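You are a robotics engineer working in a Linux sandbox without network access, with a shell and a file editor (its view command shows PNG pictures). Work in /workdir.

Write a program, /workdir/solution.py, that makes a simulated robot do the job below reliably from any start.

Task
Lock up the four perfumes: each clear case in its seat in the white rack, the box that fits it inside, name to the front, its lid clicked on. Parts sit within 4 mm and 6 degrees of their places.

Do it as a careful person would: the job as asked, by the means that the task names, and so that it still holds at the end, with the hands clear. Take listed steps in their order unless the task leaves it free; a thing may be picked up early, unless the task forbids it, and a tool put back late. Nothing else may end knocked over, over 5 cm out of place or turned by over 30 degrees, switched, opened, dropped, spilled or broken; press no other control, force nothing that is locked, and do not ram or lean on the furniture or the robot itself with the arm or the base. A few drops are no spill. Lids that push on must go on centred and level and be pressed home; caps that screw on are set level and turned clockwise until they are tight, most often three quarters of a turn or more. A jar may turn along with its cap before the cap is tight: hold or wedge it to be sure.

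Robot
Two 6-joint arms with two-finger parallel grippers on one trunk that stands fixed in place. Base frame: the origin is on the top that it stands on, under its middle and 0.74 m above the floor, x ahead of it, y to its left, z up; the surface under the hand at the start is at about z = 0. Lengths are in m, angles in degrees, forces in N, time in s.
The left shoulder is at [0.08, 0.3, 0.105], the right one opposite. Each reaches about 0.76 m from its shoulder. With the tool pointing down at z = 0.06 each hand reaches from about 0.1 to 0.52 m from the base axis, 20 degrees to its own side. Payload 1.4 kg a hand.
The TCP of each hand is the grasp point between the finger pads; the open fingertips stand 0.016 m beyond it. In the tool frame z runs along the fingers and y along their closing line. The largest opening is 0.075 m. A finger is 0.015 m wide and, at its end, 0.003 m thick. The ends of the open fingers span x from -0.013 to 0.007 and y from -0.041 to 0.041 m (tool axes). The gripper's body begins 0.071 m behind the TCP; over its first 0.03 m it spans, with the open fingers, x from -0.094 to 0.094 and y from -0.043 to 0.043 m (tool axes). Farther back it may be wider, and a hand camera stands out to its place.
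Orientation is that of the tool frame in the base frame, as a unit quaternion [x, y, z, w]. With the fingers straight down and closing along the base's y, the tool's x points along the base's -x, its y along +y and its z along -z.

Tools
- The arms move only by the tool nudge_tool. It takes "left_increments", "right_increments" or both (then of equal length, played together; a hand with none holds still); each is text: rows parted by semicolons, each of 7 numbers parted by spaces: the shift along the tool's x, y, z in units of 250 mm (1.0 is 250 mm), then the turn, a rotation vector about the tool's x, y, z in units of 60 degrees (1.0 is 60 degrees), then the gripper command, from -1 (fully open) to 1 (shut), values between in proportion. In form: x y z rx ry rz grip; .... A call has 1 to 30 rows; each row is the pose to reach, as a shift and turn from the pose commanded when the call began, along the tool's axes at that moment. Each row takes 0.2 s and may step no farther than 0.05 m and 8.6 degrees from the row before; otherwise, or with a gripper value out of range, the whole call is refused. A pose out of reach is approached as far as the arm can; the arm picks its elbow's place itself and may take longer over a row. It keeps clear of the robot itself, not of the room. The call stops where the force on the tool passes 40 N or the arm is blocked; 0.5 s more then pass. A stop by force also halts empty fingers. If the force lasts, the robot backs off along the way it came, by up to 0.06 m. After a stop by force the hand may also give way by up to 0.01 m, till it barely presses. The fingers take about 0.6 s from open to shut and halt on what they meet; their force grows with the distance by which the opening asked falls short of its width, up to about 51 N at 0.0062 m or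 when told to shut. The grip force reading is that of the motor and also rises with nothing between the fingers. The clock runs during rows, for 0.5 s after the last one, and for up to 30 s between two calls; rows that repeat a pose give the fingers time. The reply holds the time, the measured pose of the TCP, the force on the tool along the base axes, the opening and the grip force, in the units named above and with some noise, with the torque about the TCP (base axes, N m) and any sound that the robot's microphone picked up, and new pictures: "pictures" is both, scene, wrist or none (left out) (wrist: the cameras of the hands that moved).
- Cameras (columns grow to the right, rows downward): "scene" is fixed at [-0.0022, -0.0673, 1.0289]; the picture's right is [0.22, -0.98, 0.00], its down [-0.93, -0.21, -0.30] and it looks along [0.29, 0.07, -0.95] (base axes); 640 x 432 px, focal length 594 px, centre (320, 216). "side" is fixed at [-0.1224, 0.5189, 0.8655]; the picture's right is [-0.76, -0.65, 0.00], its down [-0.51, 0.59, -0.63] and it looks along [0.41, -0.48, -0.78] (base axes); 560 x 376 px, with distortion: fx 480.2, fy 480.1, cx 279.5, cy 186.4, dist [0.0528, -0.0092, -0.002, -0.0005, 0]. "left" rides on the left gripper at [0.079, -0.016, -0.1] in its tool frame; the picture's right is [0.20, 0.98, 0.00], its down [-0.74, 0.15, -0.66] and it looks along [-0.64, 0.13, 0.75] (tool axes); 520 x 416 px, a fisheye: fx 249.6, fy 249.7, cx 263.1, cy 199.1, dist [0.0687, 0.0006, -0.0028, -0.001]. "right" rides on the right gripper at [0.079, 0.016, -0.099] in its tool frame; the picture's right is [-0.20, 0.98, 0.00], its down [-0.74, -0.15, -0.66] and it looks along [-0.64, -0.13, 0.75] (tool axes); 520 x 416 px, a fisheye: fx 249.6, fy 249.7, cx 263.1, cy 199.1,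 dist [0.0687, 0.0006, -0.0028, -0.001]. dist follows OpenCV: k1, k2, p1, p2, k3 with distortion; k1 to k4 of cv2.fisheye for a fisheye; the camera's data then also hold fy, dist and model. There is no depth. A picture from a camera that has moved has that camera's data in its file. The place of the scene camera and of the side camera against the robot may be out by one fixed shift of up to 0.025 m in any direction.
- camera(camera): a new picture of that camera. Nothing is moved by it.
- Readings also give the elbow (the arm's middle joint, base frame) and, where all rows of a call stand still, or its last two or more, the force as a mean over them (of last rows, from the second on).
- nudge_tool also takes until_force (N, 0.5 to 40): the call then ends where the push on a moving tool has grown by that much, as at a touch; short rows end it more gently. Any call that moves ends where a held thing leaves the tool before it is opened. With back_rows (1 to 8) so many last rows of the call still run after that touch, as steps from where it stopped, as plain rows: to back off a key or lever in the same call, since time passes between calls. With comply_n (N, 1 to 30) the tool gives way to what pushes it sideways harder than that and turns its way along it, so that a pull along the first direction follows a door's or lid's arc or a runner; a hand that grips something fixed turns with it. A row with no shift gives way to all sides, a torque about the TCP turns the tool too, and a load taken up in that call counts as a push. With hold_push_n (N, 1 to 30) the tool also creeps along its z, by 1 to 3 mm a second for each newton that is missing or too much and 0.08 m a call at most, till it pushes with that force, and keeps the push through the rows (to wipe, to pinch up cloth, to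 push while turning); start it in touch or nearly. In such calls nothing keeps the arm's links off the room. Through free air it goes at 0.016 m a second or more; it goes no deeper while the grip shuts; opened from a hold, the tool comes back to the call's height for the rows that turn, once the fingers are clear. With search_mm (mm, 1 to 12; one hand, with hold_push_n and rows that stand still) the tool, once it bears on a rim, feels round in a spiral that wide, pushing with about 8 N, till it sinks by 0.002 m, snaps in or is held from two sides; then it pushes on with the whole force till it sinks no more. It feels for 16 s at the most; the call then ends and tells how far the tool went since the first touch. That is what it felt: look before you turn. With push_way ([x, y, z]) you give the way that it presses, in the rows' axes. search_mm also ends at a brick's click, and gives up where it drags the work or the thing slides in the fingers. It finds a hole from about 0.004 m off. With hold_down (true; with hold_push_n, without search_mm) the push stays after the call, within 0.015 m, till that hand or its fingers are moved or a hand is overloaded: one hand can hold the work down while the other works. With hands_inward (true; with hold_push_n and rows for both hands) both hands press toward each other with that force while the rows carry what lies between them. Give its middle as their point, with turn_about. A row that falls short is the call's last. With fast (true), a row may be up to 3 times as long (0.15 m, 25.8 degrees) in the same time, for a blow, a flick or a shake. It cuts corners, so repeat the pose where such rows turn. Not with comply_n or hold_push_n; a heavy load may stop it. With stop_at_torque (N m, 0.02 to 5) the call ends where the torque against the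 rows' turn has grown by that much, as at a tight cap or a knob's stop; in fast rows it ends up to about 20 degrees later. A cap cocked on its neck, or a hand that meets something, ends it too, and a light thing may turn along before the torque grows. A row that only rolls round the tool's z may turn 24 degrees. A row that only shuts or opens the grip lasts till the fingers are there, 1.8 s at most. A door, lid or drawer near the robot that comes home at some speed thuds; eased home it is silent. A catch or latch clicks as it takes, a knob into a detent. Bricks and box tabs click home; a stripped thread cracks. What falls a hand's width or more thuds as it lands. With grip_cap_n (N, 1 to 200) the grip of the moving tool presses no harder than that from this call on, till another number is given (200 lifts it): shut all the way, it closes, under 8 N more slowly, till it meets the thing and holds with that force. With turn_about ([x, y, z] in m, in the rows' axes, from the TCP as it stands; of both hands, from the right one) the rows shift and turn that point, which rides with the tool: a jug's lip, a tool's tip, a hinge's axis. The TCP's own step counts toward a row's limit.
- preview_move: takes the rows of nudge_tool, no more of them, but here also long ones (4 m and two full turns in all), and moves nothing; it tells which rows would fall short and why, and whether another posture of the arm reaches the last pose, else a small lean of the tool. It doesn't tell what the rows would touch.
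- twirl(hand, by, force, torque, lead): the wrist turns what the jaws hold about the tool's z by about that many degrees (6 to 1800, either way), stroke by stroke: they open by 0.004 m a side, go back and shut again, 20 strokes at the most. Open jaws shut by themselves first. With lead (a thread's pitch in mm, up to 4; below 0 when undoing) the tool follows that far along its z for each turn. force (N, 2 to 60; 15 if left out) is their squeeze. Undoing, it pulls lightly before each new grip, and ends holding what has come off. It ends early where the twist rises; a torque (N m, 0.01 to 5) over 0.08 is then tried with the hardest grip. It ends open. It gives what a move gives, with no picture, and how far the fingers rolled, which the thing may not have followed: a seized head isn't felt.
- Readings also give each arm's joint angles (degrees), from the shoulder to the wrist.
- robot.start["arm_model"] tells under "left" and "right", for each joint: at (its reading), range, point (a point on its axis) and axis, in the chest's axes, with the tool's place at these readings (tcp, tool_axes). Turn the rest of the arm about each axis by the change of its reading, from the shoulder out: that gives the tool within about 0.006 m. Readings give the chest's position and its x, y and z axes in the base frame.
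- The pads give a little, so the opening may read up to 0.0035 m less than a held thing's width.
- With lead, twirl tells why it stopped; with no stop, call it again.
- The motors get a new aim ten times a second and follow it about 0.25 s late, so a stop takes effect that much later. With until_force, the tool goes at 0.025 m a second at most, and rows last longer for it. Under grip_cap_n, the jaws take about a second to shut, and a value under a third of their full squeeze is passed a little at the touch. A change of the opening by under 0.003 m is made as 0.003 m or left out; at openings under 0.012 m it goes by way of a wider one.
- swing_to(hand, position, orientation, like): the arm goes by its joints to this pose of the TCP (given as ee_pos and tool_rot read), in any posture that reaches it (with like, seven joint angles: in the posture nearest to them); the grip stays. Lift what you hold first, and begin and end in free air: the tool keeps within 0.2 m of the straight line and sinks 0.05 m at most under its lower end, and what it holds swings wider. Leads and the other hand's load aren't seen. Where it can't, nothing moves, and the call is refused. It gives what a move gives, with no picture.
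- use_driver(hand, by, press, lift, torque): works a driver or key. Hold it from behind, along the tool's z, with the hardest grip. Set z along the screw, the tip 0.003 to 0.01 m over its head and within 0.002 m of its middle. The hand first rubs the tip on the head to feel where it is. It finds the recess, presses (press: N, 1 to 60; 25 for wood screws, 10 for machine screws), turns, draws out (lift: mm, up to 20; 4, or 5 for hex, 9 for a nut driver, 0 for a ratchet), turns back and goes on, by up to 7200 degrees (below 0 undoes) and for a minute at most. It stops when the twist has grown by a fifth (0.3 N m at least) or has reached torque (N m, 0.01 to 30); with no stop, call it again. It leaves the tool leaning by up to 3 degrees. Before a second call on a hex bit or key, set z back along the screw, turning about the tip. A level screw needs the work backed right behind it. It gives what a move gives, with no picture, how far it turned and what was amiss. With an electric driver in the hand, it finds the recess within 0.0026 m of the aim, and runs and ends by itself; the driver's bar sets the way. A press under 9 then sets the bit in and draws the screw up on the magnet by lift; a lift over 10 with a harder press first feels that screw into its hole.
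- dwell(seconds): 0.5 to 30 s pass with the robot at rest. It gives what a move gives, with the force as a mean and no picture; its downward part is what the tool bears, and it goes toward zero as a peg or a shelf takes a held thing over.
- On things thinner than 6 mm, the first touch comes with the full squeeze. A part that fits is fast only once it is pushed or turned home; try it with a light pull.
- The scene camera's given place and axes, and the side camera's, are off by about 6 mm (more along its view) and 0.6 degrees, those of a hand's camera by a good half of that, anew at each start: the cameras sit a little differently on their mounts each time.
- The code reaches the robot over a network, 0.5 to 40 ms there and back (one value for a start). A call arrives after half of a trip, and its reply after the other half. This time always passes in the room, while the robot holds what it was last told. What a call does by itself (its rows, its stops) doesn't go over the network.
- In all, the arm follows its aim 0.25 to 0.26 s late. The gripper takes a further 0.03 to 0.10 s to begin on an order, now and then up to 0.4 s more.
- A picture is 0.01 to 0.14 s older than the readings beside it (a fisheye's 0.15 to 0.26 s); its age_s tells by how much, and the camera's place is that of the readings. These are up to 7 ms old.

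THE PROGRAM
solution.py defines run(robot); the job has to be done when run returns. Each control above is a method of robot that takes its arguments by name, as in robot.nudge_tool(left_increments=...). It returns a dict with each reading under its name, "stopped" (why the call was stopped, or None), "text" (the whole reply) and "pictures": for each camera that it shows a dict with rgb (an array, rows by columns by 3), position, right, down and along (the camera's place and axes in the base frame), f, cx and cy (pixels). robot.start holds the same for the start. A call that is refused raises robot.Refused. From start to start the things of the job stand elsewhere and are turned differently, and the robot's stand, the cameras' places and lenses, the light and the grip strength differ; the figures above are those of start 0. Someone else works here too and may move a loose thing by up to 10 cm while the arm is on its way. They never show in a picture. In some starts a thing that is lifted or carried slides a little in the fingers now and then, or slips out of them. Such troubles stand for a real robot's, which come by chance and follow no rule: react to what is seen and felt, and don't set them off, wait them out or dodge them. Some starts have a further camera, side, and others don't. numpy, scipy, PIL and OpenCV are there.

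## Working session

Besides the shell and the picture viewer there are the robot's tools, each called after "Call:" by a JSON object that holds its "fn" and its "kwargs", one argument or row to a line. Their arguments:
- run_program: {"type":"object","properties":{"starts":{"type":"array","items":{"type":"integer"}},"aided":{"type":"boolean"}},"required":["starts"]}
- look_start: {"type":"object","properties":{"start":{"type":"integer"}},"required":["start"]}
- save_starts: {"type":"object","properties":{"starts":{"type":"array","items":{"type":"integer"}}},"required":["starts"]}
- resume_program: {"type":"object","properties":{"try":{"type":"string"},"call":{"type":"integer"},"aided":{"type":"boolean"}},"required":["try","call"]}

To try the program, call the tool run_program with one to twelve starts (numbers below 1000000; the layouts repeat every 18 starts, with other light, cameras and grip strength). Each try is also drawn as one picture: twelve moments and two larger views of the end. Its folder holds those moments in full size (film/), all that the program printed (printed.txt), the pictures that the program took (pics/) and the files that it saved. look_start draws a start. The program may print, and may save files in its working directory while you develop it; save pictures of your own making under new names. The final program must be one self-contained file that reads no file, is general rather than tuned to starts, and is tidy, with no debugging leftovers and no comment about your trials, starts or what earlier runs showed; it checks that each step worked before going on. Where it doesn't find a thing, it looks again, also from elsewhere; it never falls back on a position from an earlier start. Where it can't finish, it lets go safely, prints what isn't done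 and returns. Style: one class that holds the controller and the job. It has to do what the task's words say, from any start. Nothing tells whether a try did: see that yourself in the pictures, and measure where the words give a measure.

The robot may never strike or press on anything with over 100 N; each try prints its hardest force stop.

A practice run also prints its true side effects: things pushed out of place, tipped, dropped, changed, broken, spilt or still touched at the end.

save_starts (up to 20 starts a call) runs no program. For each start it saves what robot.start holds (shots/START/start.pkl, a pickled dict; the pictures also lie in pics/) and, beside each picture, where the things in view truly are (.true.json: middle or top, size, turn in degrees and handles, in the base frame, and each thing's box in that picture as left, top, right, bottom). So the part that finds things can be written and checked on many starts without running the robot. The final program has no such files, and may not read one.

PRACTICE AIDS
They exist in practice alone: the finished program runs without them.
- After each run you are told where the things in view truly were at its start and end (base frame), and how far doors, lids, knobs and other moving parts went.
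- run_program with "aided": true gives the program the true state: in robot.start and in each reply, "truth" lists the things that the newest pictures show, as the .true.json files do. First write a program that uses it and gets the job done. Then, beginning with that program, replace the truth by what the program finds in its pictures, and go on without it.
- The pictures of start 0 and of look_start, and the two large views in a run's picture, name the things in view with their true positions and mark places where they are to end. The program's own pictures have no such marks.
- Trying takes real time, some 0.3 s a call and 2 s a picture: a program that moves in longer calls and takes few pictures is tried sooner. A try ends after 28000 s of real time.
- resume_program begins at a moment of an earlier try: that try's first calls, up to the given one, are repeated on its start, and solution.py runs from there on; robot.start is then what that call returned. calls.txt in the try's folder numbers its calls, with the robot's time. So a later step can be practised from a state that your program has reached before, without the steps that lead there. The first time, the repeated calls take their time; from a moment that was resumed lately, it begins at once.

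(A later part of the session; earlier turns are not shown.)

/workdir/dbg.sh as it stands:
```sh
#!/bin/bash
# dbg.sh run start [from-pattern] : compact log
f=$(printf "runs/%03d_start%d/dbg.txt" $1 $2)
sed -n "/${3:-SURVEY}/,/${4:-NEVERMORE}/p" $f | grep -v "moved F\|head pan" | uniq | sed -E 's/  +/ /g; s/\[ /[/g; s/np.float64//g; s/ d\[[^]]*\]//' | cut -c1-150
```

Call:
{"fn": "run_program", "kwargs": {
  "starts": [530,531,532,533,534,535,536,537,538,539,540,541],
  "aided": true
}}

```text
start 530: the program ran to its end; ended at 6720 s after 2537 calls; force stops 0; side effects: none; picture: runs/042_start530/film.png
truly, at the start (base frame, m): perfume rack middle [0.423, -0.042, 0.011], turned -90.0 degrees; tall security case middle [0.287, 0.316, 0.054], turned -164.0 degrees; perfume box middle [0.421, -0.293, 0.059], turned 81.0 degrees; slim security case middle [0.516, 0.209, 0.046], turned -80.0 degrees; perfume box middle [0.263, -0.35, 0.051], turned -100.0 degrees; broad security case middle [0.366, 0.309, 0.038], turned -80.0 degrees; perfume box middle [0.324, -0.298, 0.043], turned 88.0 degrees; squat security case middle [0.341, 0.185, 0.03], turned -95.0 degrees; perfume box middle [0.559, -0.351, 0.035], turned -79.0 degrees; tall case lid middle [0.261, -0.097, 0.015], turned -61.0 degrees; slim case lid middle [0.329, 0.067, 0.015], turned -110.0 degrees; broad case lid middle [0.301, -0.191, 0.015], turned -54.0 degrees; squat case lid middle [0.157, 0.011, 0.015], turned -86.0 degrees; buff tester bottle middle [0.43, 0.44, 0.037], turned -99.0 degrees; bottle pump middle [0.33, 0.453, 0.052], turned -90.0 degrees; pump holder middle [0.33, 0.485, 0.028], turned -90.0 degrees
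truly, at the end (base frame, m): perfume rack middle [0.469, -0.044, 0.011], turned -89.0 degrees; tall security case middle [0.467, 0.1, 0.062], turned 91.0 degrees; perfume box middle [0.465, 0.099, 0.071], turned -89.0 degrees; slim security case middle [0.47, -0.065, 0.054], turned -88.0 degrees; perfume box middle [0.533, 0.018, 0.017], turned 0.0 degrees; broad security case middle [0.332, 0.149, 0.022], turned -24.0 degrees; perfume box middle [0.324, -0.298, 0.043], turned 88.0 degrees; squat security case middle [0.161, -0.164, 0.03], turned 71.0 degrees; perfume box middle [0.559, -0.351, 0.035], turned -79.0 degrees; tall case lid middle [0.467, 0.1, 0.124], turned 91.0 degrees; slim case lid middle [0.322, 0.131, 0.058], turned 54.0 degrees; broad case lid middle [0.301, -0.191, 0.015], turned -54.0 degrees; squat case lid middle [0.167, 0.165, 0.015], turned -96.0 degrees; bottle pump middle [0.33, 0.453, 0.052], turned -90.0 degrees; bottle pump middle [0.33, 0.517, 0.052], turned -90.0 degrees; pump holder middle [0.33, 0.485, 0.028], turned -90.0 degrees
 where it should be
T 358 slim case the broad case is not to be found
T 376 slim case the slim lid has been moved
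T 394 slim case no place to look from
T 439 tall case the other arm is in the way
T 441 tall case the other arm is in the way
T 507 tall case the tall box has been moved
T 620 tall case it does not go in
T 648 tall case the squat lid has been moved
T 744 tall case it does not go in
T 789 slim box it is not where it should be
T 806 slim box it is not where it should be
T 820 tall case the broad box has been moved
T 937 tall case it does not go in
T 1059 tall case it does not go in
T 1072 tall case the tall box has been moved
T 1125 slim box the other arm is in the way
T 1156 slim lid it is not where it should be
T 1171 slim lid it is not where it should be
T 1208 slim lid the slim lid is not to be found
T 1274 squat case the slim lid is not to be found
T 1316 squat case the slim lid is not to be found
T 1341 squat case the squat box has been moved
T 1388 broad case it is not where it should be
T 1513 tall case it does not go in
T 1630 tall case it does not go in
T 1745 tall case it does not go in
T 1765 squat case it is not where it should be
T 1781 squat case it is not where it should be
T 1794 squat case it is not where it should be
T 2029 broad case it does not go in
T 2042 broad case the other arm is in the way
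T 2051 broad case it is not where it should be
T 2086 broad case the broad case is not to be found
T 2139 tall box it is not where it should be
T 2155 tall box it is not where it should be
T 2293 squat case the slim lid is not to be found
T 2328 squat case it is not where it should be
T 2340 squat case it is not where it should be
T 2367 broad case it is not where it should be
T 2402 squat case it is not where it should be
T 2416 squat case the other arm is in the way
T 2418 squat case the other arm is in the way
T 2420 squat case the other arm is in the way
T 2422 squat case the other arm is in the way
T 2427 broad case it is not where it should be
T 2469 broad case the broad case is not to be found
T 2477 slim lid it is not where it should be
T 2530 slim lid it does not click
Not done: the broad case is not in its place.
Not done: the squat case is not in its place.
Not done: the broad box is not in its place.
Not done: the squat box is not in its place.
Not done: the slim lid is not in its place.
Not done: the broad lid is not in its place.
Not done: the squat lid is not in its place.
calls 2537 pics 746 sim 6720 real 6044 cpu 794

start 531: the program ran to its end; ended at 951 s after 399 calls; force stops 0; side effects: none; picture: runs/042_start531/film.png
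truly, at the start (base frame, m): perfume rack middle [0.343, 0.094, 0.011], turned -90.0 degrees; tall security case middle [0.225, 0.465, 0.054], turned -81.0 degrees; perfume box middle [0.377, -0.131, 0.059], turned -148.0 degrees; slim security case middle [0.49, 0.366, 0.046], turned -78.0 degrees; perfume box middle [0.164, -0.191, 0.051], turned 137.0 degrees; broad security case middle [0.393, 0.417, 0.038], turned -74.0 degrees; perfume box middle [0.29, -0.181, 0.043], turned -104.0 degrees; squat security case middle [0.312, 0.349, 0.03], turned -95.0 degrees; perfume box middle [0.264, -0.27, 0.035], turned -148.0 degrees; tall case lid middle [0.234, 0.006, 0.015], turned 56.0 degrees; slim case lid middle [0.232, 0.171, 0.015], turned 128.0 degrees; broad case lid middle [0.101, 0.077, 0.015], turned -89.0 degrees; squat case lid middle [0.148, 0.189, 0.015], turned -94.0 degrees; perfume rack leaflet middle [0.538, 0.093, 0.133], turned -92.0 degrees; buff tester bottle middle [0.38, 0.59, 0.037], turned -99.0 degrees; bottle pump middle [0.28, 0.603, 0.052], turned -90.0 degrees
truly, at the end (base frame, m): perfume rack middle [0.343, 0.094, 0.011], turned -90.0 degrees; tall security case middle [0.343, 0.237, 0.062], turned -91.0 degrees; perfume box middle [0.342, 0.235, 0.071], turned -91.0 degrees; slim security case middle [0.344, 0.159, 0.054], turned -89.0 degrees; perfume box middle [0.342, 0.158, 0.063], turned -89.0 degrees; broad security case middle [0.342, 0.071, 0.046], turned 90.0 degrees; perfume box middle [0.342, 0.071, 0.055], turned -90.0 degrees; squat security case middle [0.341, -0.03, 0.038], turned 90.0 degrees; perfume box middle [0.341, -0.029, 0.047], turned -91.0 degrees; tall case lid middle [0.343, 0.237, 0.124],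 turned 88.0 degrees; slim case lid middle [0.344, 0.159, 0.108], turned 90.0 degrees; broad case lid middle [0.342, 0.071, 0.092], turned -90.0 degrees; squat case lid middle [0.341, -0.03, 0.076], turned -91.0 degrees; bottle pump middle [0.28, 0.603, 0.052], turned -90.0 degrees; buff tester bottle middle [0.38, 0.59, 0.037], turned -99.0 degrees; perfume rack leaflet middle [0.538, 0.093, 0.133], turned -92.0 degrees
T 162 slim box it slipped out of the fingers
T 229 squat box it has slid in the fingers
T 304 broad lid it is not where it should be
calls 399 pics 97 sim 951 real 1078 cpu 72

start 532: the program ran to its end; ended at 845 s after 359 calls; force stops 0; side effects: none; picture: runs/042_start532/film.png
truly, at the start (base frame, m): perfume rack middle [0.371, 0.032, 0.011], turned -94.0 degrees; tall security case middle [0.161, 0.403, 0.054], turned -89.0 degrees; perfume box middle [0.4, -0.195, 0.059], turned -99.0 degrees; slim security case middle [0.385, 0.271, 0.046], turned -77.0 degrees; perfume box middle [0.189, -0.229, 0.051], turned -11.0 degrees; broad security case middle [0.301, 0.312, 0.038], turned -89.0 degrees; perfume box middle [0.315, -0.217, 0.043], turned -72.0 degrees; squat security case middle [0.2, 0.317, 0.03], turned -80.0 degrees; perfume box middle [0.491, -0.299, 0.035], turned 128.0 degrees; tall case lid middle [0.241, -0.071, 0.015], turned -74.0 degrees; slim case lid middle [0.229, 0.196, 0.015], turned -128.0 degrees; broad case lid middle [0.124, -0.048, 0.015], turned -73.0 degrees; squat case lid middle [0.123, 0.095, 0.015], turned 138.0 degrees; perfume rack leaflet middle [0.571, 0.12, 0.133], turned -87.0 degrees; buff tester bottle middle [0.38, 0.54, 0.037], turned -99.0 degrees; bottle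 pump middle [0.28, 0.553, 0.052], turned -90.0 degrees
truly, at the end (base frame, m): perfume rack middle [0.371, 0.032, 0.011], turned -94.0 degrees; tall security case middle [0.379, 0.175, 0.062], turned -94.0 degrees; perfume box middle [0.378, 0.176, 0.071], turned -94.0 degrees; slim security case middle [0.375, 0.098, 0.054], turned -94.0 degrees; perfume box middle [0.373, 0.099, 0.063], turned -94.0 degrees; broad security case middle [0.369, 0.008, 0.046], turned 86.0 degrees; perfume box middle [0.368, 0.007, 0.055], turned -94.0 degrees; squat security case middle [0.363, -0.093, 0.038], turned 87.0 degrees; perfume box middle [0.362, -0.093, 0.047], turned -92.0 degrees; tall case lid middle [0.379, 0.175, 0.124], turned -94.0 degrees; slim case lid middle [0.375, 0.098, 0.108], turned 86.0 degrees; broad case lid middle [0.369, 0.008, 0.092], turned -94.0 degrees; squat case lid middle [0.363, -0.093, 0.076], turned 87.0 degrees; bottle pump middle [0.28, 0.553, 0.052], turned -90.0 degrees; buff tester bottle middle [0.38, 0.54, 0.037], turned -99.0 degrees; pump holder middle [0.28, 0.585, 0.028], turned -90.0 degrees
T 76 broad case it has slid in the fingers
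calls 359 pics 89 sim 845 real 955 cpu 62

start 533: the program ran to its end; ended at 806 s after 351 calls; force stops 0; side effects: none; picture: runs/042_start533/film.png
truly, at the start (base frame, m): perfume rack middle [0.372, 0.007, 0.011], turned -90.0 degrees; tall security case middle [0.293, 0.35, 0.054], turned -72.0 degrees; perfume box middle [0.421, -0.219, 0.059], turned -14.0 degrees; slim security case middle [0.442, 0.242, 0.046], turned -76.0 degrees; perfume box middle [0.34, -0.373, 0.051], turned -56.0 degrees; broad security case middle [0.473, 0.345, 0.038], turned -148.0 degrees; perfume box middle [0.319, -0.227, 0.043], turned -82.0 degrees; squat security case middle [0.344, 0.253, 0.03], turned -94.0 degrees; perfume box middle [0.473, -0.379, 0.035], turned -91.0 degrees; tall case lid middle [0.222, -0.039, 0.015], turned -102.0 degrees; slim case lid middle [0.266, 0.064, 0.015], turned -114.0 degrees; broad case lid middle [0.216, -0.147, 0.015], turned -71.0 degrees; squat case lid middle [0.255, 0.173, 0.015], turned 107.0 degrees; buff tester bottle middle [0.43, 0.49, 0.037], turned -99.0 degrees; bottle pump middle [0.33, 0.503, 0.052], turned -90.0 degrees; swab pot middle [0.495, 0.53, 0.039], turned 90.0 degrees
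truly, at the end (base frame, m): perfume rack middle [0.372, 0.007, 0.011], turned -90.0 degrees; tall security case middle [0.373, 0.15, 0.062], turned -92.0 degrees; perfume box middle [0.372, 0.151, 0.071], turned -92.0 degrees; slim security case middle [0.372, 0.073, 0.054], turned -90.0 degrees; perfume box middle [0.37, 0.074, 0.063], turned -90.0 degrees; broad security case middle [0.372, -0.017, 0.046], turned 90.0 degrees; perfume box middle [0.37, -0.017, 0.055], turned -90.0 degrees; squat security case middle [0.37, -0.117, 0.038], turned -90.0 degrees; perfume box middle [0.372, -0.118, 0.047], turned -90.0 degrees; tall case lid middle [0.373, 0.15, 0.124], turned -93.0 degrees; slim case lid middle [0.372, 0.073, 0.108], turned -90.0 degrees; broad case lid middle [0.372, -0.017, 0.092], turned -91.0 degrees; squat case lid middle [0.37, -0.117, 0.076], turned 90.0 degrees; bottle pump middle [0.33, 0.503, 0.052], turned -90.0 degrees; bottle pump middle [0.33, 0.567, 0.052], turned -90.0 degrees; pump holder middle [0.33, 0.535, 0.028], turned -90.0 degrees
calls 351 pics 88 sim 806 real 896 cpu 60

start 534: the program ran to its end; ended at 964 s after 398 calls; force stops 0; side effects: none; picture: runs/042_start534/film.png
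truly, at the start (base frame, m): perfume rack middle [0.326, -0.051, 0.011], turned -84.0 degrees; tall security case middle [0.246, 0.331, 0.054], turned -110.0 degrees; perfume box middle [0.388, -0.27, 0.059], turned -101.0 degrees; slim security case middle [0.383, 0.195, 0.046], turned 150.0 degrees; perfume box middle [0.162, -0.39, 0.051], turned -76.0 degrees; broad security case middle [0.425, 0.344, 0.038], turned -106.0 degrees; perfume box middle [0.312, -0.316, 0.043], turned -84.0 degrees; squat security case middle [0.197, 0.217, 0.03], turned -76.0 degrees; perfume box middle [0.381, -0.383, 0.035], turned 109.0 degrees; tall case lid middle [0.19, -0.107, 0.015], turned -59.0 degrees; slim case lid middle [0.206, -0.012, 0.015], turned -103.0 degrees; broad case lid middle [0.193, -0.266, 0.015], turned -166.0 degrees; squat case lid middle [0.193, 0.105, 0.015], turned -85.0 degrees; buff tester bottle middle [0.38, 0.44, 0.037], turned -99.0 degrees; bottle pump middle [0.28, 0.453, 0.052], turned -90.0 degrees; swab pot middle [0.445, 0.48, 0.039], turned 90.0 degrees
truly, at the end (base frame, m): perfume rack middle [0.326, -0.051, 0.011], turned -84.0 degrees; tall security case middle [0.311, 0.091, 0.062], turned 95.0 degrees; perfume box middle [0.31, 0.091, 0.071], turned -85.0 degrees; slim security case middle [0.32, 0.015, 0.054], turned 96.0 degrees; perfume box middle [0.319, 0.017, 0.063], turned -84.0 degrees; broad security case middle [0.327, -0.075, 0.046], turned 96.0 degrees; perfume box middle [0.326, -0.075, 0.055], turned -85.0 degrees; squat security case middle [0.337, -0.175, 0.038], turned 96.0 degrees; perfume box middle [0.337, -0.174, 0.047], turned -84.0 degrees; tall case lid middle [0.311, 0.091, 0.124], turned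 -86.0 degrees; slim case lid middle [0.32, 0.015, 0.108], turned -84.0 degrees; broad case lid middle [0.327, -0.075, 0.092], turned 96.0 degrees; squat case lid middle [0.337, -0.175, 0.076], turned -84.0 degrees; bottle pump middle [0.28, 0.453, 0.052], turned -90.0 degrees; bottle pump middle [0.28, 0.517, 0.052], turned -90.0 degrees; pump holder middle [0.28, 0.485, 0.028], turned -90.0 degrees
T 33 squat case it is not where it should be
T 209 slim box the squat lid has been moved
calls 398 pics 102 sim 964 real 1044 cpu 76

start 535: the program ran to its end; ended at 942 s after 397 calls; force stops 0; side effects: none; picture: runs/042_start535/film.png
truly, at the start (base frame, m): perfume rack middle [0.378, -0.048, 0.011], turned -92.0 degrees; tall security case middle [0.346, 0.288, 0.054], turned -102.0 degrees; perfume box middle [0.44, -0.286, 0.059], turned -121.0 degrees; slim security case middle [0.478, 0.215, 0.046], turned -129.0 degrees; perfume box middle [0.228, -0.359, 0.051], turned -107.0 degrees; broad security case middle [0.458, 0.333, 0.038], turned -73.0 degrees; perfume box middle [0.366, -0.319, 0.043], turned -80.0 degrees; squat security case middle [0.359, 0.191, 0.03], turned -95.0 degrees; perfume box middle [0.536, -0.34, 0.035], turned -97.0 degrees; tall case lid middle [0.285, -0.075, 0.015], turned -84.0 degrees; slim case lid middle [0.274, 0.058, 0.015], turned -95.0 degrees; broad case lid middle [0.265, -0.209, 0.015], turned -98.0 degrees; squat case lid middle [0.194, 0.066, 0.015], turned 90.0 degrees; buff tester bottle middle [0.43, 0.44, 0.037], turned -99.0 degrees; bottle pump middle [0.33, 0.453, 0.052], turned -90.0 degrees; pump holder middle [0.33, 0.485, 0.028], turned -90.0 degrees
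truly, at the end (base frame, m): perfume rack middle [0.378, -0.048, 0.011], turned -92.0 degrees; tall security case middle [0.384, 0.095, 0.062], turned -93.0 degrees; perfume box middle [0.384, 0.096, 0.071], turned -93.0 degrees; slim security case middle [0.38, 0.017, 0.054], turned 87.0 degrees; perfume box middle [0.38, 0.018, 0.063], turned -91.0 degrees; broad security case middle [0.377, -0.072, 0.046], turned 87.0 degrees; perfume box middle [0.376, -0.073, 0.055], turned -93.0 degrees; squat security case middle [0.372, -0.173, 0.038], turned 88.0 degrees; perfume box middle [0.372, -0.173, 0.047], turned -93.0 degrees; tall case lid middle [0.384, 0.095, 0.124], turned -94.0 degrees; slim case lid middle [0.38, 0.017, 0.108], turned -93.0 degrees; broad case lid middle [0.377, -0.072, 0.092], turned -92.0 degrees; squat case lid middle [0.372, -0.173, 0.076], turned 88.0 degrees; bottle pump middle [0.33, 0.453, 0.052], turned -90.0 degrees; bottle pump middle [0.33, 0.517, 0.052], turned -90.0 degrees; pump holder middle [0.33, 0.485, 0.028], turned -90.0 degrees
T 289 tall lid it has slid in the fingers
calls 397 pics 98 sim 942 real 1027 cpu 72

start 536: the program ran to its end; ended at 793 s after 337 calls; force stops 0; side effects: none; picture: runs/042_start536/film.png
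truly, at the start (base frame, m): perfume rack middle [0.379, -0.002, 0.011], turned -81.0 degrees; tall security case middle [0.212, 0.29, 0.054], turned -49.0 degrees; perfume box middle [0.379, -0.243, 0.059], turned -100.0 degrees; slim security case middle [0.387, 0.253, 0.046], turned -117.0 degrees; perfume box middle [0.255, -0.328, 0.051], turned 131.0 degrees; broad security case middle [0.358, 0.354, 0.038], turned -30.0 degrees; perfume box middle [0.261, -0.239, 0.043], turned -88.0 degrees; squat security case middle [0.307, 0.247, 0.03], turned -102.0 degrees; perfume box middle [0.463, -0.307, 0.035], turned -126.0 degrees; tall case lid middle [0.213, -0.093, 0.015], turned -95.0 degrees; slim case lid middle [0.262, 0.026, 0.015], turned -71.0 degrees; broad case lid middle [0.127, -0.07, 0.015], turned -71.0 degrees; squat case lid middle [0.185, 0.179, 0.015], turned -65.0 degrees; buff tester bottle middle [0.38, 0.49, 0.037], turned -99.0 degrees; bottle pump middle [0.28, 0.503, 0.052], turned -90.0 degrees; swab pot middle [0.445, 0.53, 0.039], turned 90.0 degrees
truly, at the end (base frame, m): perfume rack middle [0.379, -0.002, 0.011], turned -81.0 degrees; tall security case middle [0.356, 0.14, 0.062], turned -81.0 degrees; perfume box middle [0.355, 0.141, 0.071], turned -81.0 degrees; slim security case middle [0.369, 0.062, 0.054], turned 99.0 degrees; perfume box middle [0.37, 0.061, 0.063], turned -81.0 degrees; broad security case middle [0.382, -0.026, 0.046], turned -81.0 degrees; perfume box middle [0.382, -0.026, 0.055], turned -82.0 degrees; squat security case middle [0.397, -0.124, 0.038], turned 99.0 degrees; perfume box middle [0.397, -0.125, 0.047], turned -81.0 degrees; tall case lid middle [0.356, 0.14, 0.124], turned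 -81.0 degrees; slim case lid middle [0.369, 0.062, 0.108], turned -81.0 degrees; broad case lid middle [0.382, -0.026, 0.092], turned -81.0 degrees; squat case lid middle [0.397, -0.124, 0.076], turned -82.0 degrees; bottle pump middle [0.28, 0.503, 0.052], turned -90.0 degrees; bottle pump middle [0.28, 0.567, 0.052], turned -90.0 degrees; pump holder middle [0.28, 0.535, 0.028], turned -90.0 degrees
T 243 slim lid it is not where it should be
calls 337 pics 87 sim 793 real 875 cpu 64

start 537: the program ran to its end; ended at 869 s after 371 calls; force stops 0; side effects: none; picture: runs/042_start537/film.png
truly, at the start (base frame, m): perfume rack middle [0.401, 0.054, 0.011], turned -100.0 degrees; tall security case middle [0.348, 0.396, 0.054], turned -82.0 degrees; perfume box middle [0.435, -0.234, 0.059], turned -113.0 degrees; slim security case middle [0.436, 0.286, 0.046], turned -150.0 degrees; perfume box middle [0.259, -0.326, 0.051], turned 137.0 degrees; broad security case middle [0.449, 0.382, 0.038], turned 117.0 degrees; perfume box middle [0.3, -0.184, 0.043], turned -91.0 degrees; squat security case middle [0.335, 0.3, 0.03], turned -95.0 degrees; perfume box middle [0.556, -0.315, 0.035], turned 15.0 degrees; tall case lid middle [0.286, 0.013, 0.015], turned 178.0 degrees; slim case lid middle [0.273, 0.108, 0.015], turned -88.0 degrees; broad case lid middle [0.202, -0.054, 0.015], turned -71.0 degrees; squat case lid middle [0.216, 0.204, 0.015], turned -103.0 degrees; buff tester bottle middle [0.43, 0.54, 0.037], turned -99.0 degrees; bottle pump middle [0.33, 0.553, 0.052], turned -90.0 degrees; swab pot middle [0.495, 0.58, 0.039], turned 90.0 degrees
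truly, at the end (base frame, m): perfume rack middle [0.401, 0.054, 0.011], turned -100.0 degrees; tall security case middle [0.424, 0.194, 0.062], turned -100.0 degrees; perfume box middle [0.422, 0.193, 0.071], turned -100.0 degrees; slim security case middle [0.411, 0.118, 0.054], turned 80.0 degrees; perfume box middle [0.41, 0.117, 0.063], turned -100.0 degrees; broad security case middle [0.397, 0.03, 0.046], turned 80.0 degrees; perfume box middle [0.395, 0.03, 0.055], turned -100.0 degrees; squat security case middle [0.379, -0.069, 0.038], turned 80.0 degrees; perfume box middle [0.38, -0.069, 0.047], turned -99.0 degrees; tall case lid middle [0.424, 0.194, 0.124], turned -100.0 degrees; slim case lid middle [0.411, 0.118, 0.108], turned -100.0 degrees; broad case lid middle [0.397, 0.03, 0.092], turned -99.0 degrees; squat case lid middle [0.379, -0.069, 0.076], turned -100.0 degrees; bottle pump middle [0.33, 0.553, 0.052], turned -90.0 degrees; pump holder middle [0.33, 0.585, 0.028], turned -90.0 degrees; buff tester bottle middle [0.43, 0.54, 0.037], turned -99.0 degrees
T 33 squat case it is not where it should be
calls 371 pics 95 sim 869 real 979 cpu 69

start 538: the program ran to its end; ended at 907 s after 388 calls; force stops 0; side effects: none; picture: runs/042_start538/film.png
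truly, at the start (base frame, m): perfume rack middle [0.411, -0.091, 0.011], turned -90.0 degrees; tall security case middle [0.344, 0.251, 0.054], turned -115.0 degrees; perfume box middle [0.475, -0.335, 0.059], turned 83.0 degrees; slim security case middle [0.449, 0.15, 0.046], turned -110.0 degrees; perfume box middle [0.209, -0.421, 0.051], turned -114.0 degrees; broad security case middle [0.418, 0.262, 0.038], turned -94.0 degrees; perfume box middle [0.334, -0.329, 0.043], turned -67.0 degrees; squat security case middle [0.352, 0.149, 0.03], turned -92.0 degrees; perfume box middle [0.554, -0.357, 0.035], turned -114.0 degrees; tall case lid middle [0.256, -0.145, 0.015], turned -148.0 degrees; slim case lid middle [0.295, -0.038, 0.015], turned -90.0 degrees; broad case lid middle [0.264, -0.286, 0.015], turned -92.0 degrees; squat case lid middle [0.185, -0.042, 0.015], turned -78.0 degrees; buff tester bottle middle [0.43, 0.39, 0.037], turned -99.0 degrees; bottle pump middle [0.33, 0.403, 0.052], turned -90.0 degrees; pump holder middle [0.33, 0.435, 0.028], turned -90.0 degrees
truly, at the end (base frame, m): perfume rack middle [0.411, -0.091, 0.011], turned -90.0 degrees; tall security case middle [0.41, 0.052, 0.062], turned -90.0 degrees; perfume box middle [0.409, 0.051, 0.071], turned -90.0 degrees; slim security case middle [0.411, -0.026, 0.054], turned -89.0 degrees; perfume box middle [0.409, -0.025, 0.063], turned -89.0 degrees; broad security case middle [0.411, -0.114, 0.046], turned 90.0 degrees; perfume box middle [0.41, -0.113, 0.055], turned -91.0 degrees; squat security case middle [0.411, -0.216, 0.038], turned -89.0 degrees; perfume box middle [0.41, -0.217, 0.047], turned -89.0 degrees; tall case lid middle [0.41, 0.052, 0.124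], turned -90.0 degrees; slim case lid middle [0.411, -0.026, 0.108], turned -89.0 degrees; broad case lid middle [0.411, -0.114, 0.092], turned -90.0 degrees; squat case lid middle [0.411, -0.216, 0.076], turned -89.0 degrees; bottle pump middle [0.33, 0.403, 0.052], turned -90.0 degrees; bottle pump middle [0.33, 0.467, 0.052], turned -90.0 degrees; pump holder middle [0.33, 0.435, 0.028], turned -90.0 degrees
T 72 broad case the tall case has been moved
calls 388 pics 100 sim 907 real 1016 cpu 68

start 539: the program ran to its end; ended at 1005 s after 438 calls; force stops 0; side effects: none; picture: runs/042_start539/film.png
truly, at the start (base frame, m): perfume rack middle [0.419, -0.048, 0.011], turned -94.0 degrees; tall security case middle [0.262, 0.27, 0.054], turned -77.0 degrees; perfume box middle [0.415, -0.286, 0.059], turned 157.0 degrees; slim security case middle [0.454, 0.189, 0.046], turned 129.0 degrees; perfume box middle [0.252, -0.287, 0.051], turned 160.0 degrees; broad security case middle [0.573, 0.275, 0.038], turned -73.0 degrees; perfume box middle [0.322, -0.278, 0.043], turned -81.0 degrees; squat security case middle [0.333, 0.208, 0.03], turned -89.0 degrees; perfume box middle [0.443, -0.383, 0.035], turned -72.0 degrees; tall case lid middle [0.282, -0.15, 0.015], turned -166.0 degrees; slim case lid middle [0.263, -0.038, 0.015], turned -72.0 degrees; broad case lid middle [0.183, -0.16, 0.015], turned -94.0 degrees; squat case lid middle [0.211, 0.109, 0.015], turned -63.0 degrees; buff tester bottle middle [0.43, 0.44, 0.037], turned -99.0 degrees; bottle pump middle [0.33, 0.453, 0.052], turned -90.0 degrees; pump holder middle [0.33, 0.485, 0.028], turned -90.0 degrees
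truly, at the end (base frame, m): perfume rack middle [0.419, -0.048, 0.011], turned -94.0 degrees; tall security case middle [0.429, 0.095, 0.062], turned -95.0 degrees; perfume box middle [0.428, 0.096, 0.071], turned -95.0 degrees; slim security case middle [0.423, 0.019, 0.054], turned 85.0 degrees; perfume box middle [0.422, 0.02, 0.063], turned -95.0 degrees; broad security case middle [0.417, -0.072, 0.046], turned 85.0 degrees; perfume box middle [0.415, -0.073, 0.055], turned -95.0 degrees; squat security case middle [0.409, -0.172, 0.038], turned -94.0 degrees; perfume box middle [0.408, -0.172, 0.047], turned -94.0 degrees; tall case lid middle [0.429, 0.095, 0.124], turned -95.0 degrees; slim case lid middle [0.423, 0.019, 0.108], turned -95.0 degrees; broad case lid middle [0.417, -0.072, 0.092], turned -95.0 degrees; squat case lid middle [0.409, -0.172, 0.076], turned -94.0 degrees; bottle pump middle [0.33, 0.453, 0.052], turned -90.0 degrees; bottle pump middle [0.33, 0.517, 0.052], turned -90.0 degrees; pump holder middle [0.33, 0.485, 0.028], turned -90.0 degrees
calls 438 pics 108 sim 1005 real 1134 cpu 70

start 540: the program ran to its end; ended at 887 s after 383 calls; force stops 0; side effects: none; picture: runs/042_start540/film.png
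truly, at the start (base frame, m): perfume rack middle [0.378, 0.047, 0.011], turned -101.0 degrees; tall security case middle [0.288, 0.419, 0.054], turned 110.0 degrees; perfume box middle [0.446, -0.171, 0.059], turned -89.0 degrees; slim security case middle [0.433, 0.321, 0.046], turned -64.0 degrees; perfume box middle [0.235, -0.284, 0.051], turned -92.0 degrees; broad security case middle [0.387, 0.428, 0.038], turned 127.0 degrees; perfume box middle [0.299, -0.204, 0.043], turned -117.0 degrees; squat security case middle [0.301, 0.297, 0.03], turned -81.0 degrees; perfume box middle [0.485, -0.266, 0.035], turned -111.0 degrees; tall case lid middle [0.257, -0.033, 0.015], turned -81.0 degrees; slim case lid middle [0.206, 0.164, 0.015], turned -86.0 degrees; broad case lid middle [0.125, -0.11, 0.015], turned -76.0 degrees; squat case lid middle [0.103, 0.087, 0.015], turned -78.0 degrees; buff tester bottle middle [0.38, 0.54, 0.037], turned -99.0 degrees; perfume rack leaflet middle [0.579, 0.06, 0.133], turned -90.0 degrees; bottle pump middle [0.28, 0.553, 0.052], turned -90.0 degrees
truly, at the end (base frame, m): perfume rack middle [0.378, 0.047, 0.011], turned -101.0 degrees; tall security case middle [0.405, 0.187, 0.062], turned 79.0 degrees; perfume box middle [0.403, 0.186, 0.071], turned -101.0 degrees; slim security case middle [0.39, 0.112, 0.054], turned -101.0 degrees; perfume box middle [0.389, 0.114, 0.063], turned -101.0 degrees; broad security case middle [0.374, 0.023, 0.046], turned 79.0 degrees; perfume box middle [0.374, 0.022, 0.055], turned -100.0 degrees; squat security case middle [0.355, -0.075, 0.038], turned 79.0 degrees; perfume box middle [0.354, -0.074, 0.047], turned -101.0 degrees; tall case lid middle [0.405, 0.187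, 0.124], turned -101.0 degrees; slim case lid middle [0.39, 0.112, 0.108], turned -100.0 degrees; broad case lid middle [0.374, 0.023, 0.092], turned -100.0 degrees; squat case lid middle [0.355, -0.075, 0.076], turned -102.0 degrees; buff tester bottle middle [0.38, 0.54, 0.037], turned -99.0 degrees; swab pot middle [0.445, 0.58, 0.039], turned 90.0 degrees; pecan tester bottle middle [0.38, 0.625, 0.037], turned -78.0 degrees
T 283 slim lid it is not where it should be
T 293 slim lid it is not where it should be
calls 383 pics 96 sim 887 real 976 cpu 70

start 541: the program ran to its end; ended at 1040 s after 443 calls; force stops 0; side effects: none; picture: runs/042_start541/film.png
truly, at the start (base frame, m): perfume rack middle [0.422, -0.052, 0.011], turned -89.0 degrees; tall security case middle [0.24, 0.304, 0.054], turned -62.0 degrees; perfume box middle [0.418, -0.302, 0.059], turned -98.0 degrees; slim security case middle [0.424, 0.177, 0.046], turned 25.0 degrees; perfume box middle [0.373, -0.405, 0.051], turned -174.0 degrees; broad security case middle [0.339, 0.285, 0.038], turned -172.0 degrees; perfume box middle [0.349, -0.294, 0.043], turned -109.0 degrees; squat security case middle [0.344, 0.203, 0.03], turned -90.0 degrees; perfume box middle [0.489, -0.411, 0.035], turned -125.0 degrees; tall case lid middle [0.29, -0.114, 0.015], turned -116.0 degrees; slim case lid middle [0.256, 0.009, 0.015], turned -130.0 degrees; broad case lid middle [0.166, -0.142, 0.015], turned 43.0 degrees; squat case lid middle [0.145, 0.069, 0.015], turned 66.0 degrees; buff tester bottle middle [0.43, 0.44, 0.037], turned -99.0 degrees; bottle pump middle [0.33, 0.453, 0.052], turned -90.0 degrees; pump holder middle [0.33, 0.485, 0.028], turned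 -90.0 degrees
truly, at the end (base frame, m): perfume rack middle [0.422, -0.052, 0.011], turned -89.0 degrees; tall security case middle [0.417, 0.091, 0.062], turned -88.0 degrees; perfume box middle [0.416, 0.092, 0.071], turned -89.0 degrees; slim security case middle [0.42, 0.013, 0.054], turned -89.0 degrees; perfume box middle [0.42, 0.014, 0.063], turned -90.0 degrees; broad security case middle [0.421, -0.074, 0.046], turned 91.0 degrees; perfume box middle [0.42, -0.074, 0.055], turned -89.0 degrees; squat security case middle [0.424, -0.177, 0.038], turned -88.0 degrees; perfume box middle [0.423, -0.176, 0.047], turned -88.0 degrees; tall case lid middle [0.417, 0.091, 0.124], turned -88.0 degrees; slim case lid middle [0.42, 0.013, 0.108], turned -89.0 degrees; broad case lid middle [0.421, -0.074, 0.092], turned -89.0 degrees; squat case lid middle [0.424, -0.177, 0.076], turned 92.0 degrees; bottle pump middle [0.33, 0.453, 0.052], turned -90.0 degrees; bottle pump middle [0.33, 0.517, 0.052], turned -90.0 degrees; pump holder middle [0.33, 0.485, 0.028], turned -90.0 degrees
T 38 squat case it slipped out of the fingers
T 69 squat case it is not where it should be
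T 109 squat case it is not where it should be
calls 443 pics 114 sim 1040 real 1155 cpu 86
```

```bash
cd /workdir && ./dbg.sh 42 530 | head -110
```

```text
[30 74s] SURVEY missing ['tall case', 'slim case', 'broad case', 'squat case', 'slim lid'] marks [(3.7), (1.1), (4.5), (4.2)]
[30 74s] SEARCH tall case [380. 280. 0.]
[31 101s] view 13 left [283.2 215.1 248.3]
[33 106s] view 14 left [411.6 382.1 275.5]
[37 120s] view 15 right [391.4 -14.9 216.8]
[38 120s] pic 15 l rack:43/48! *tac:84/149
[38 120s] pic 15 l brl:37/112! rack:57/59! *tac:70/127
[38 120s] pic 15 r brl:13/104! *tac:21/158!
[38 120s] FOUND tall case [272.4 374.1 54. ] up1.0 done False TRUE [0.287, 0.316, 0.054] 0
[38 120s] SEARCH slim case [380. 280. 0.]
[41 136s] view 16 left [216.2 311.3 235.8]
[44 146s] view 17 right [320.2 28.9 232.5]
[48 160s] view 18 left [364.4 395.6 255.9]
[49 160s] pic 18 l sqb:22/84! *slc:86/152
[49 160s] pic 18 r brl:2/103! tac:20/148! *slc:0/162!
[49 160s] pic 18 l rack:53/141! sql:38/88! *slc:91/149
[49 160s] FOUND slim case [510.5 268.5 46. ] up1.0 done False TRUE [0.516, 0.209, 0.046] 0
[49 160s] SEARCH broad case [380. 280. 0.]
[51 168s] view 19 left [313.6 378.8 250. ]
[55 181s] view 20 right [343.7 47.4 240.6]
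[59 192s] view 21 left [149.7 265.8 208.6]
[60 192s] pic 21 l rack:59/226! *brc:92/99
[60 192s] pic 21 r brl:16/110! slc:0/131! tac:18/110! rack:85/14! *brc:43/137!
[60 192s] pic 21 l rack:71/282 sqb:18/74! *brc:89/163
[60 192s] FOUND broad case [356.6 362.7 38. ] up1.0 done False TRUE [0.366, 0.309, 0.038] 0
[60 192s] SEARCH squat case [380. 280. 0.]
[62 202s] view 22 left [280.8 238.9 254.7]
[65 211s] view 23 right [343.5 -34.3 207.8]
[68 220s] view 24 left [242.6 436.4 220.9]
[69 220s] pic 24 l *sqc:90/123
[69 220s] pic 24 r brl:31/72! brc:13/156! slc:0/147! tac:21/112! *sqc:23/180!
[69 220s] pic 24 l sql:20/118! tab:23/73! *sqc:75/140
[69 220s] FOUND squat case [335.5 238.6 30. ] up1.0 done False TRUE [0.341, 0.185, 0.03] 0
[69 220s] SEARCH slim lid [240. 0. 0.]
[71 231s] view 25 left [160. 106.5 251.6]
[74 241s] view 26 right [233.2 -173.6 235.5]
[78 254s] view 27 left [328. 146.4 231.3]
[79 254s] pic 27 l rack:54/269! tab:13/122! sqb:23/81! slc:80/20 *sll:95/92
[79 254s] pic 27 r tal:0/96! brl:24/100! brc:26/156! sqc:10/153! tac:18/149! *sll:3/78!
[79 254s] pic 27 l tab:29/118! rack:54/136! sql:26/94! brb:38/98! *sll:57/92!
[79 254s] FOUND slim lid [300.6 -131.7 19.9] up1.0 done False TRUE [0.329, 0.067, 0.015] 0
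[79 254s] PLAN squat case left w43 t10 half0 at [336.2 238.9 0. ] up1.0 stand [150. -110.] up1
[82 264s] pic 28 l rack:55/177! tal:22/53! *sqc:90/180
[82 264s] TROUBLE squat case Trouble('the tall lid has been moved')
[82 264s] SEARCH tall lid [264. -43.6 0. ]
[84 270s] view 29 left [281.9 96.4 242.2]
[87 281s] view 30 right [125.3 -178.5 232.5]
[90 291s] view 31 left [75. 47.7 218.9]
[94 307s] view 32 right [380.3 -187. 247.7]
[98 319s] view 33 left [191.6 301.7 186. ]
[102 332s] view 34 right [363.6 -149.2 283.1]
[103 332s] pic 34 l tab:10/122! sqb:7/85! *tal:83/96
[103 332s] pic 34 r brl:8/105! sll:7/104! slc:11/162! sqc:26/50! *tal:7/96!
[103 332s] pic 34 l slb:11/122! sql:0/53! *tal:86/96
[103 332s] pic 34 r brl:22/112! sll:11/76! slc:8/149! sqc:30/69! *tal:0/96!
[103 332s] pic 34 l slb:16/122! sql:36/83! *tal:73/96!
[103 332s] pic 34 r sll:11/104! *tal:1/96!
[103 332s] FOUND tall lid [263.5 -46.1 14.5] up1.0 done False TRUE [0.261, -0.097, 0.015] 0
[103 332s] PLAN squat case left w43 t-5 half0 at [336.1 239.7 0. ] up1.0 stand [160. 60.] up1
[108 352s] pic 35 l rack:47/38! *sqc:84/145
[110 357s] grip 42.5 f29.7 centre 0.0
[112 359s] pic 36 l *sqc:90/103
[114 366s] pic 37 l sql:33/118! tab:30/90! rack:40/96! *sqc:76/99
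[117 373s] PLAN squat case right w43 t5 half0 at [160. 60. 0.] up1.0 
[121 385s] pic 38 r rack:91/171 tal:5/71! slc:1/149! *sqc:0/180!
[121 385s] TROUBLE squat case Trouble('it is not where it should be')
[121 385s] SEARCH slim case [511. 268.2 0. ]
[125 400s] view 39 left [345.6 346.3 234.5]
[127 406s] view 40 left [371.2 117.3 222.6]
[129 409s] view 41 left [508.3 216.3 272.6]
[130 409s] pic 41 l rack:59/223! sqb:0/43! *slc:92/152
[130 409s] pic 41 l *slc:93/152
[130 409s] pic 41 l *slc:80/107
[130 409s] FOUND slim case [510.8 268.1 46. ] up1.0 done False TRUE [0.516, 0.209, 0.046] 0
[130 409s] SEARCH squat case [160. 60. 0.]
[132 420s] view 42 left [79.8 90.5 255.8]
[135 431s] view 43 right [216.2 -168.3 215.6]
[139 444s] view 44 left [265.9 211.1 222.2]
[143 460s] view 45 right [52.4 -59.8 235. ]
[146 469s] view 46 left [21.4 266. 229.2]
[150 482s] view 47 right [289.1 -92.7 315.7]
[154 502s] view 48 left [-2.2 97.9 216.2]
[158 515s] view 49 right [386.5 -78.8 207.5]
[162 528s] view 50 left [179.9 297.2 200.9]
[165 548s] view 51 right [113.1 -299.1 235.7]
[167 552s] view 52 right [221.4 -5. 191.1]
[171 566s] view 53 left [226.7 157.6 256.7]
[172 566s] TROUBLE squat case Trouble('the squat case is not to be found')
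[172 566s] SEARCH squat case [160. 60. 0.]
[174 586s] view 54 left [166.2 169.1 257.3]
[177 598s] view 55 right [198.2 -148.2 219.9]
[180 609s] view 56 left [-30.6 137. 226.9]
[183 622s] view 57 right [98.5 -35. 247.2]
[186 634s] view 58 left [258.3 285.3 206.3]
[190 648s] view 59 right [305.1 -74.4 249.2]
[194 668s] view 60 left [65. 192.3 223.2]
[197 677s] view 61 right [64.3 -153. 220.3]
[200 686s] view 62 right [313.1 -93.6 219.4]
[205 711s] view 63 left [309.1 120.6 267.6]
[209 722s] view 64 right [107.1 -213.4 233.8]
[212 727s] view 65 left [63.7 287.4 213.4]
[213 727s] TROUBLE broad case Trouble('the squat case is not to be found')
[213 727s] SEARCH tall lid [262.1 -45. 0. ]
[216 748s] view 66 right [190.5 -91.2 282.6]
[219 756s] view 67 left [231.3 196.5 210. ]
[222 767s] view 68 right [287.5 -290.4 206.2]
[225 783s] view 69 left [362.3 150.7 293.1]
[228 794s] view 70 right [-19.9 -109.7 230.3]
[231 803s] view 71 left [7.5 125.5 203.2]
[232 803s] pic 71 r brl:0/112! sll:6/74! slc:0/162! brc:20/115! tac:14/61! *tal:0/78!
```

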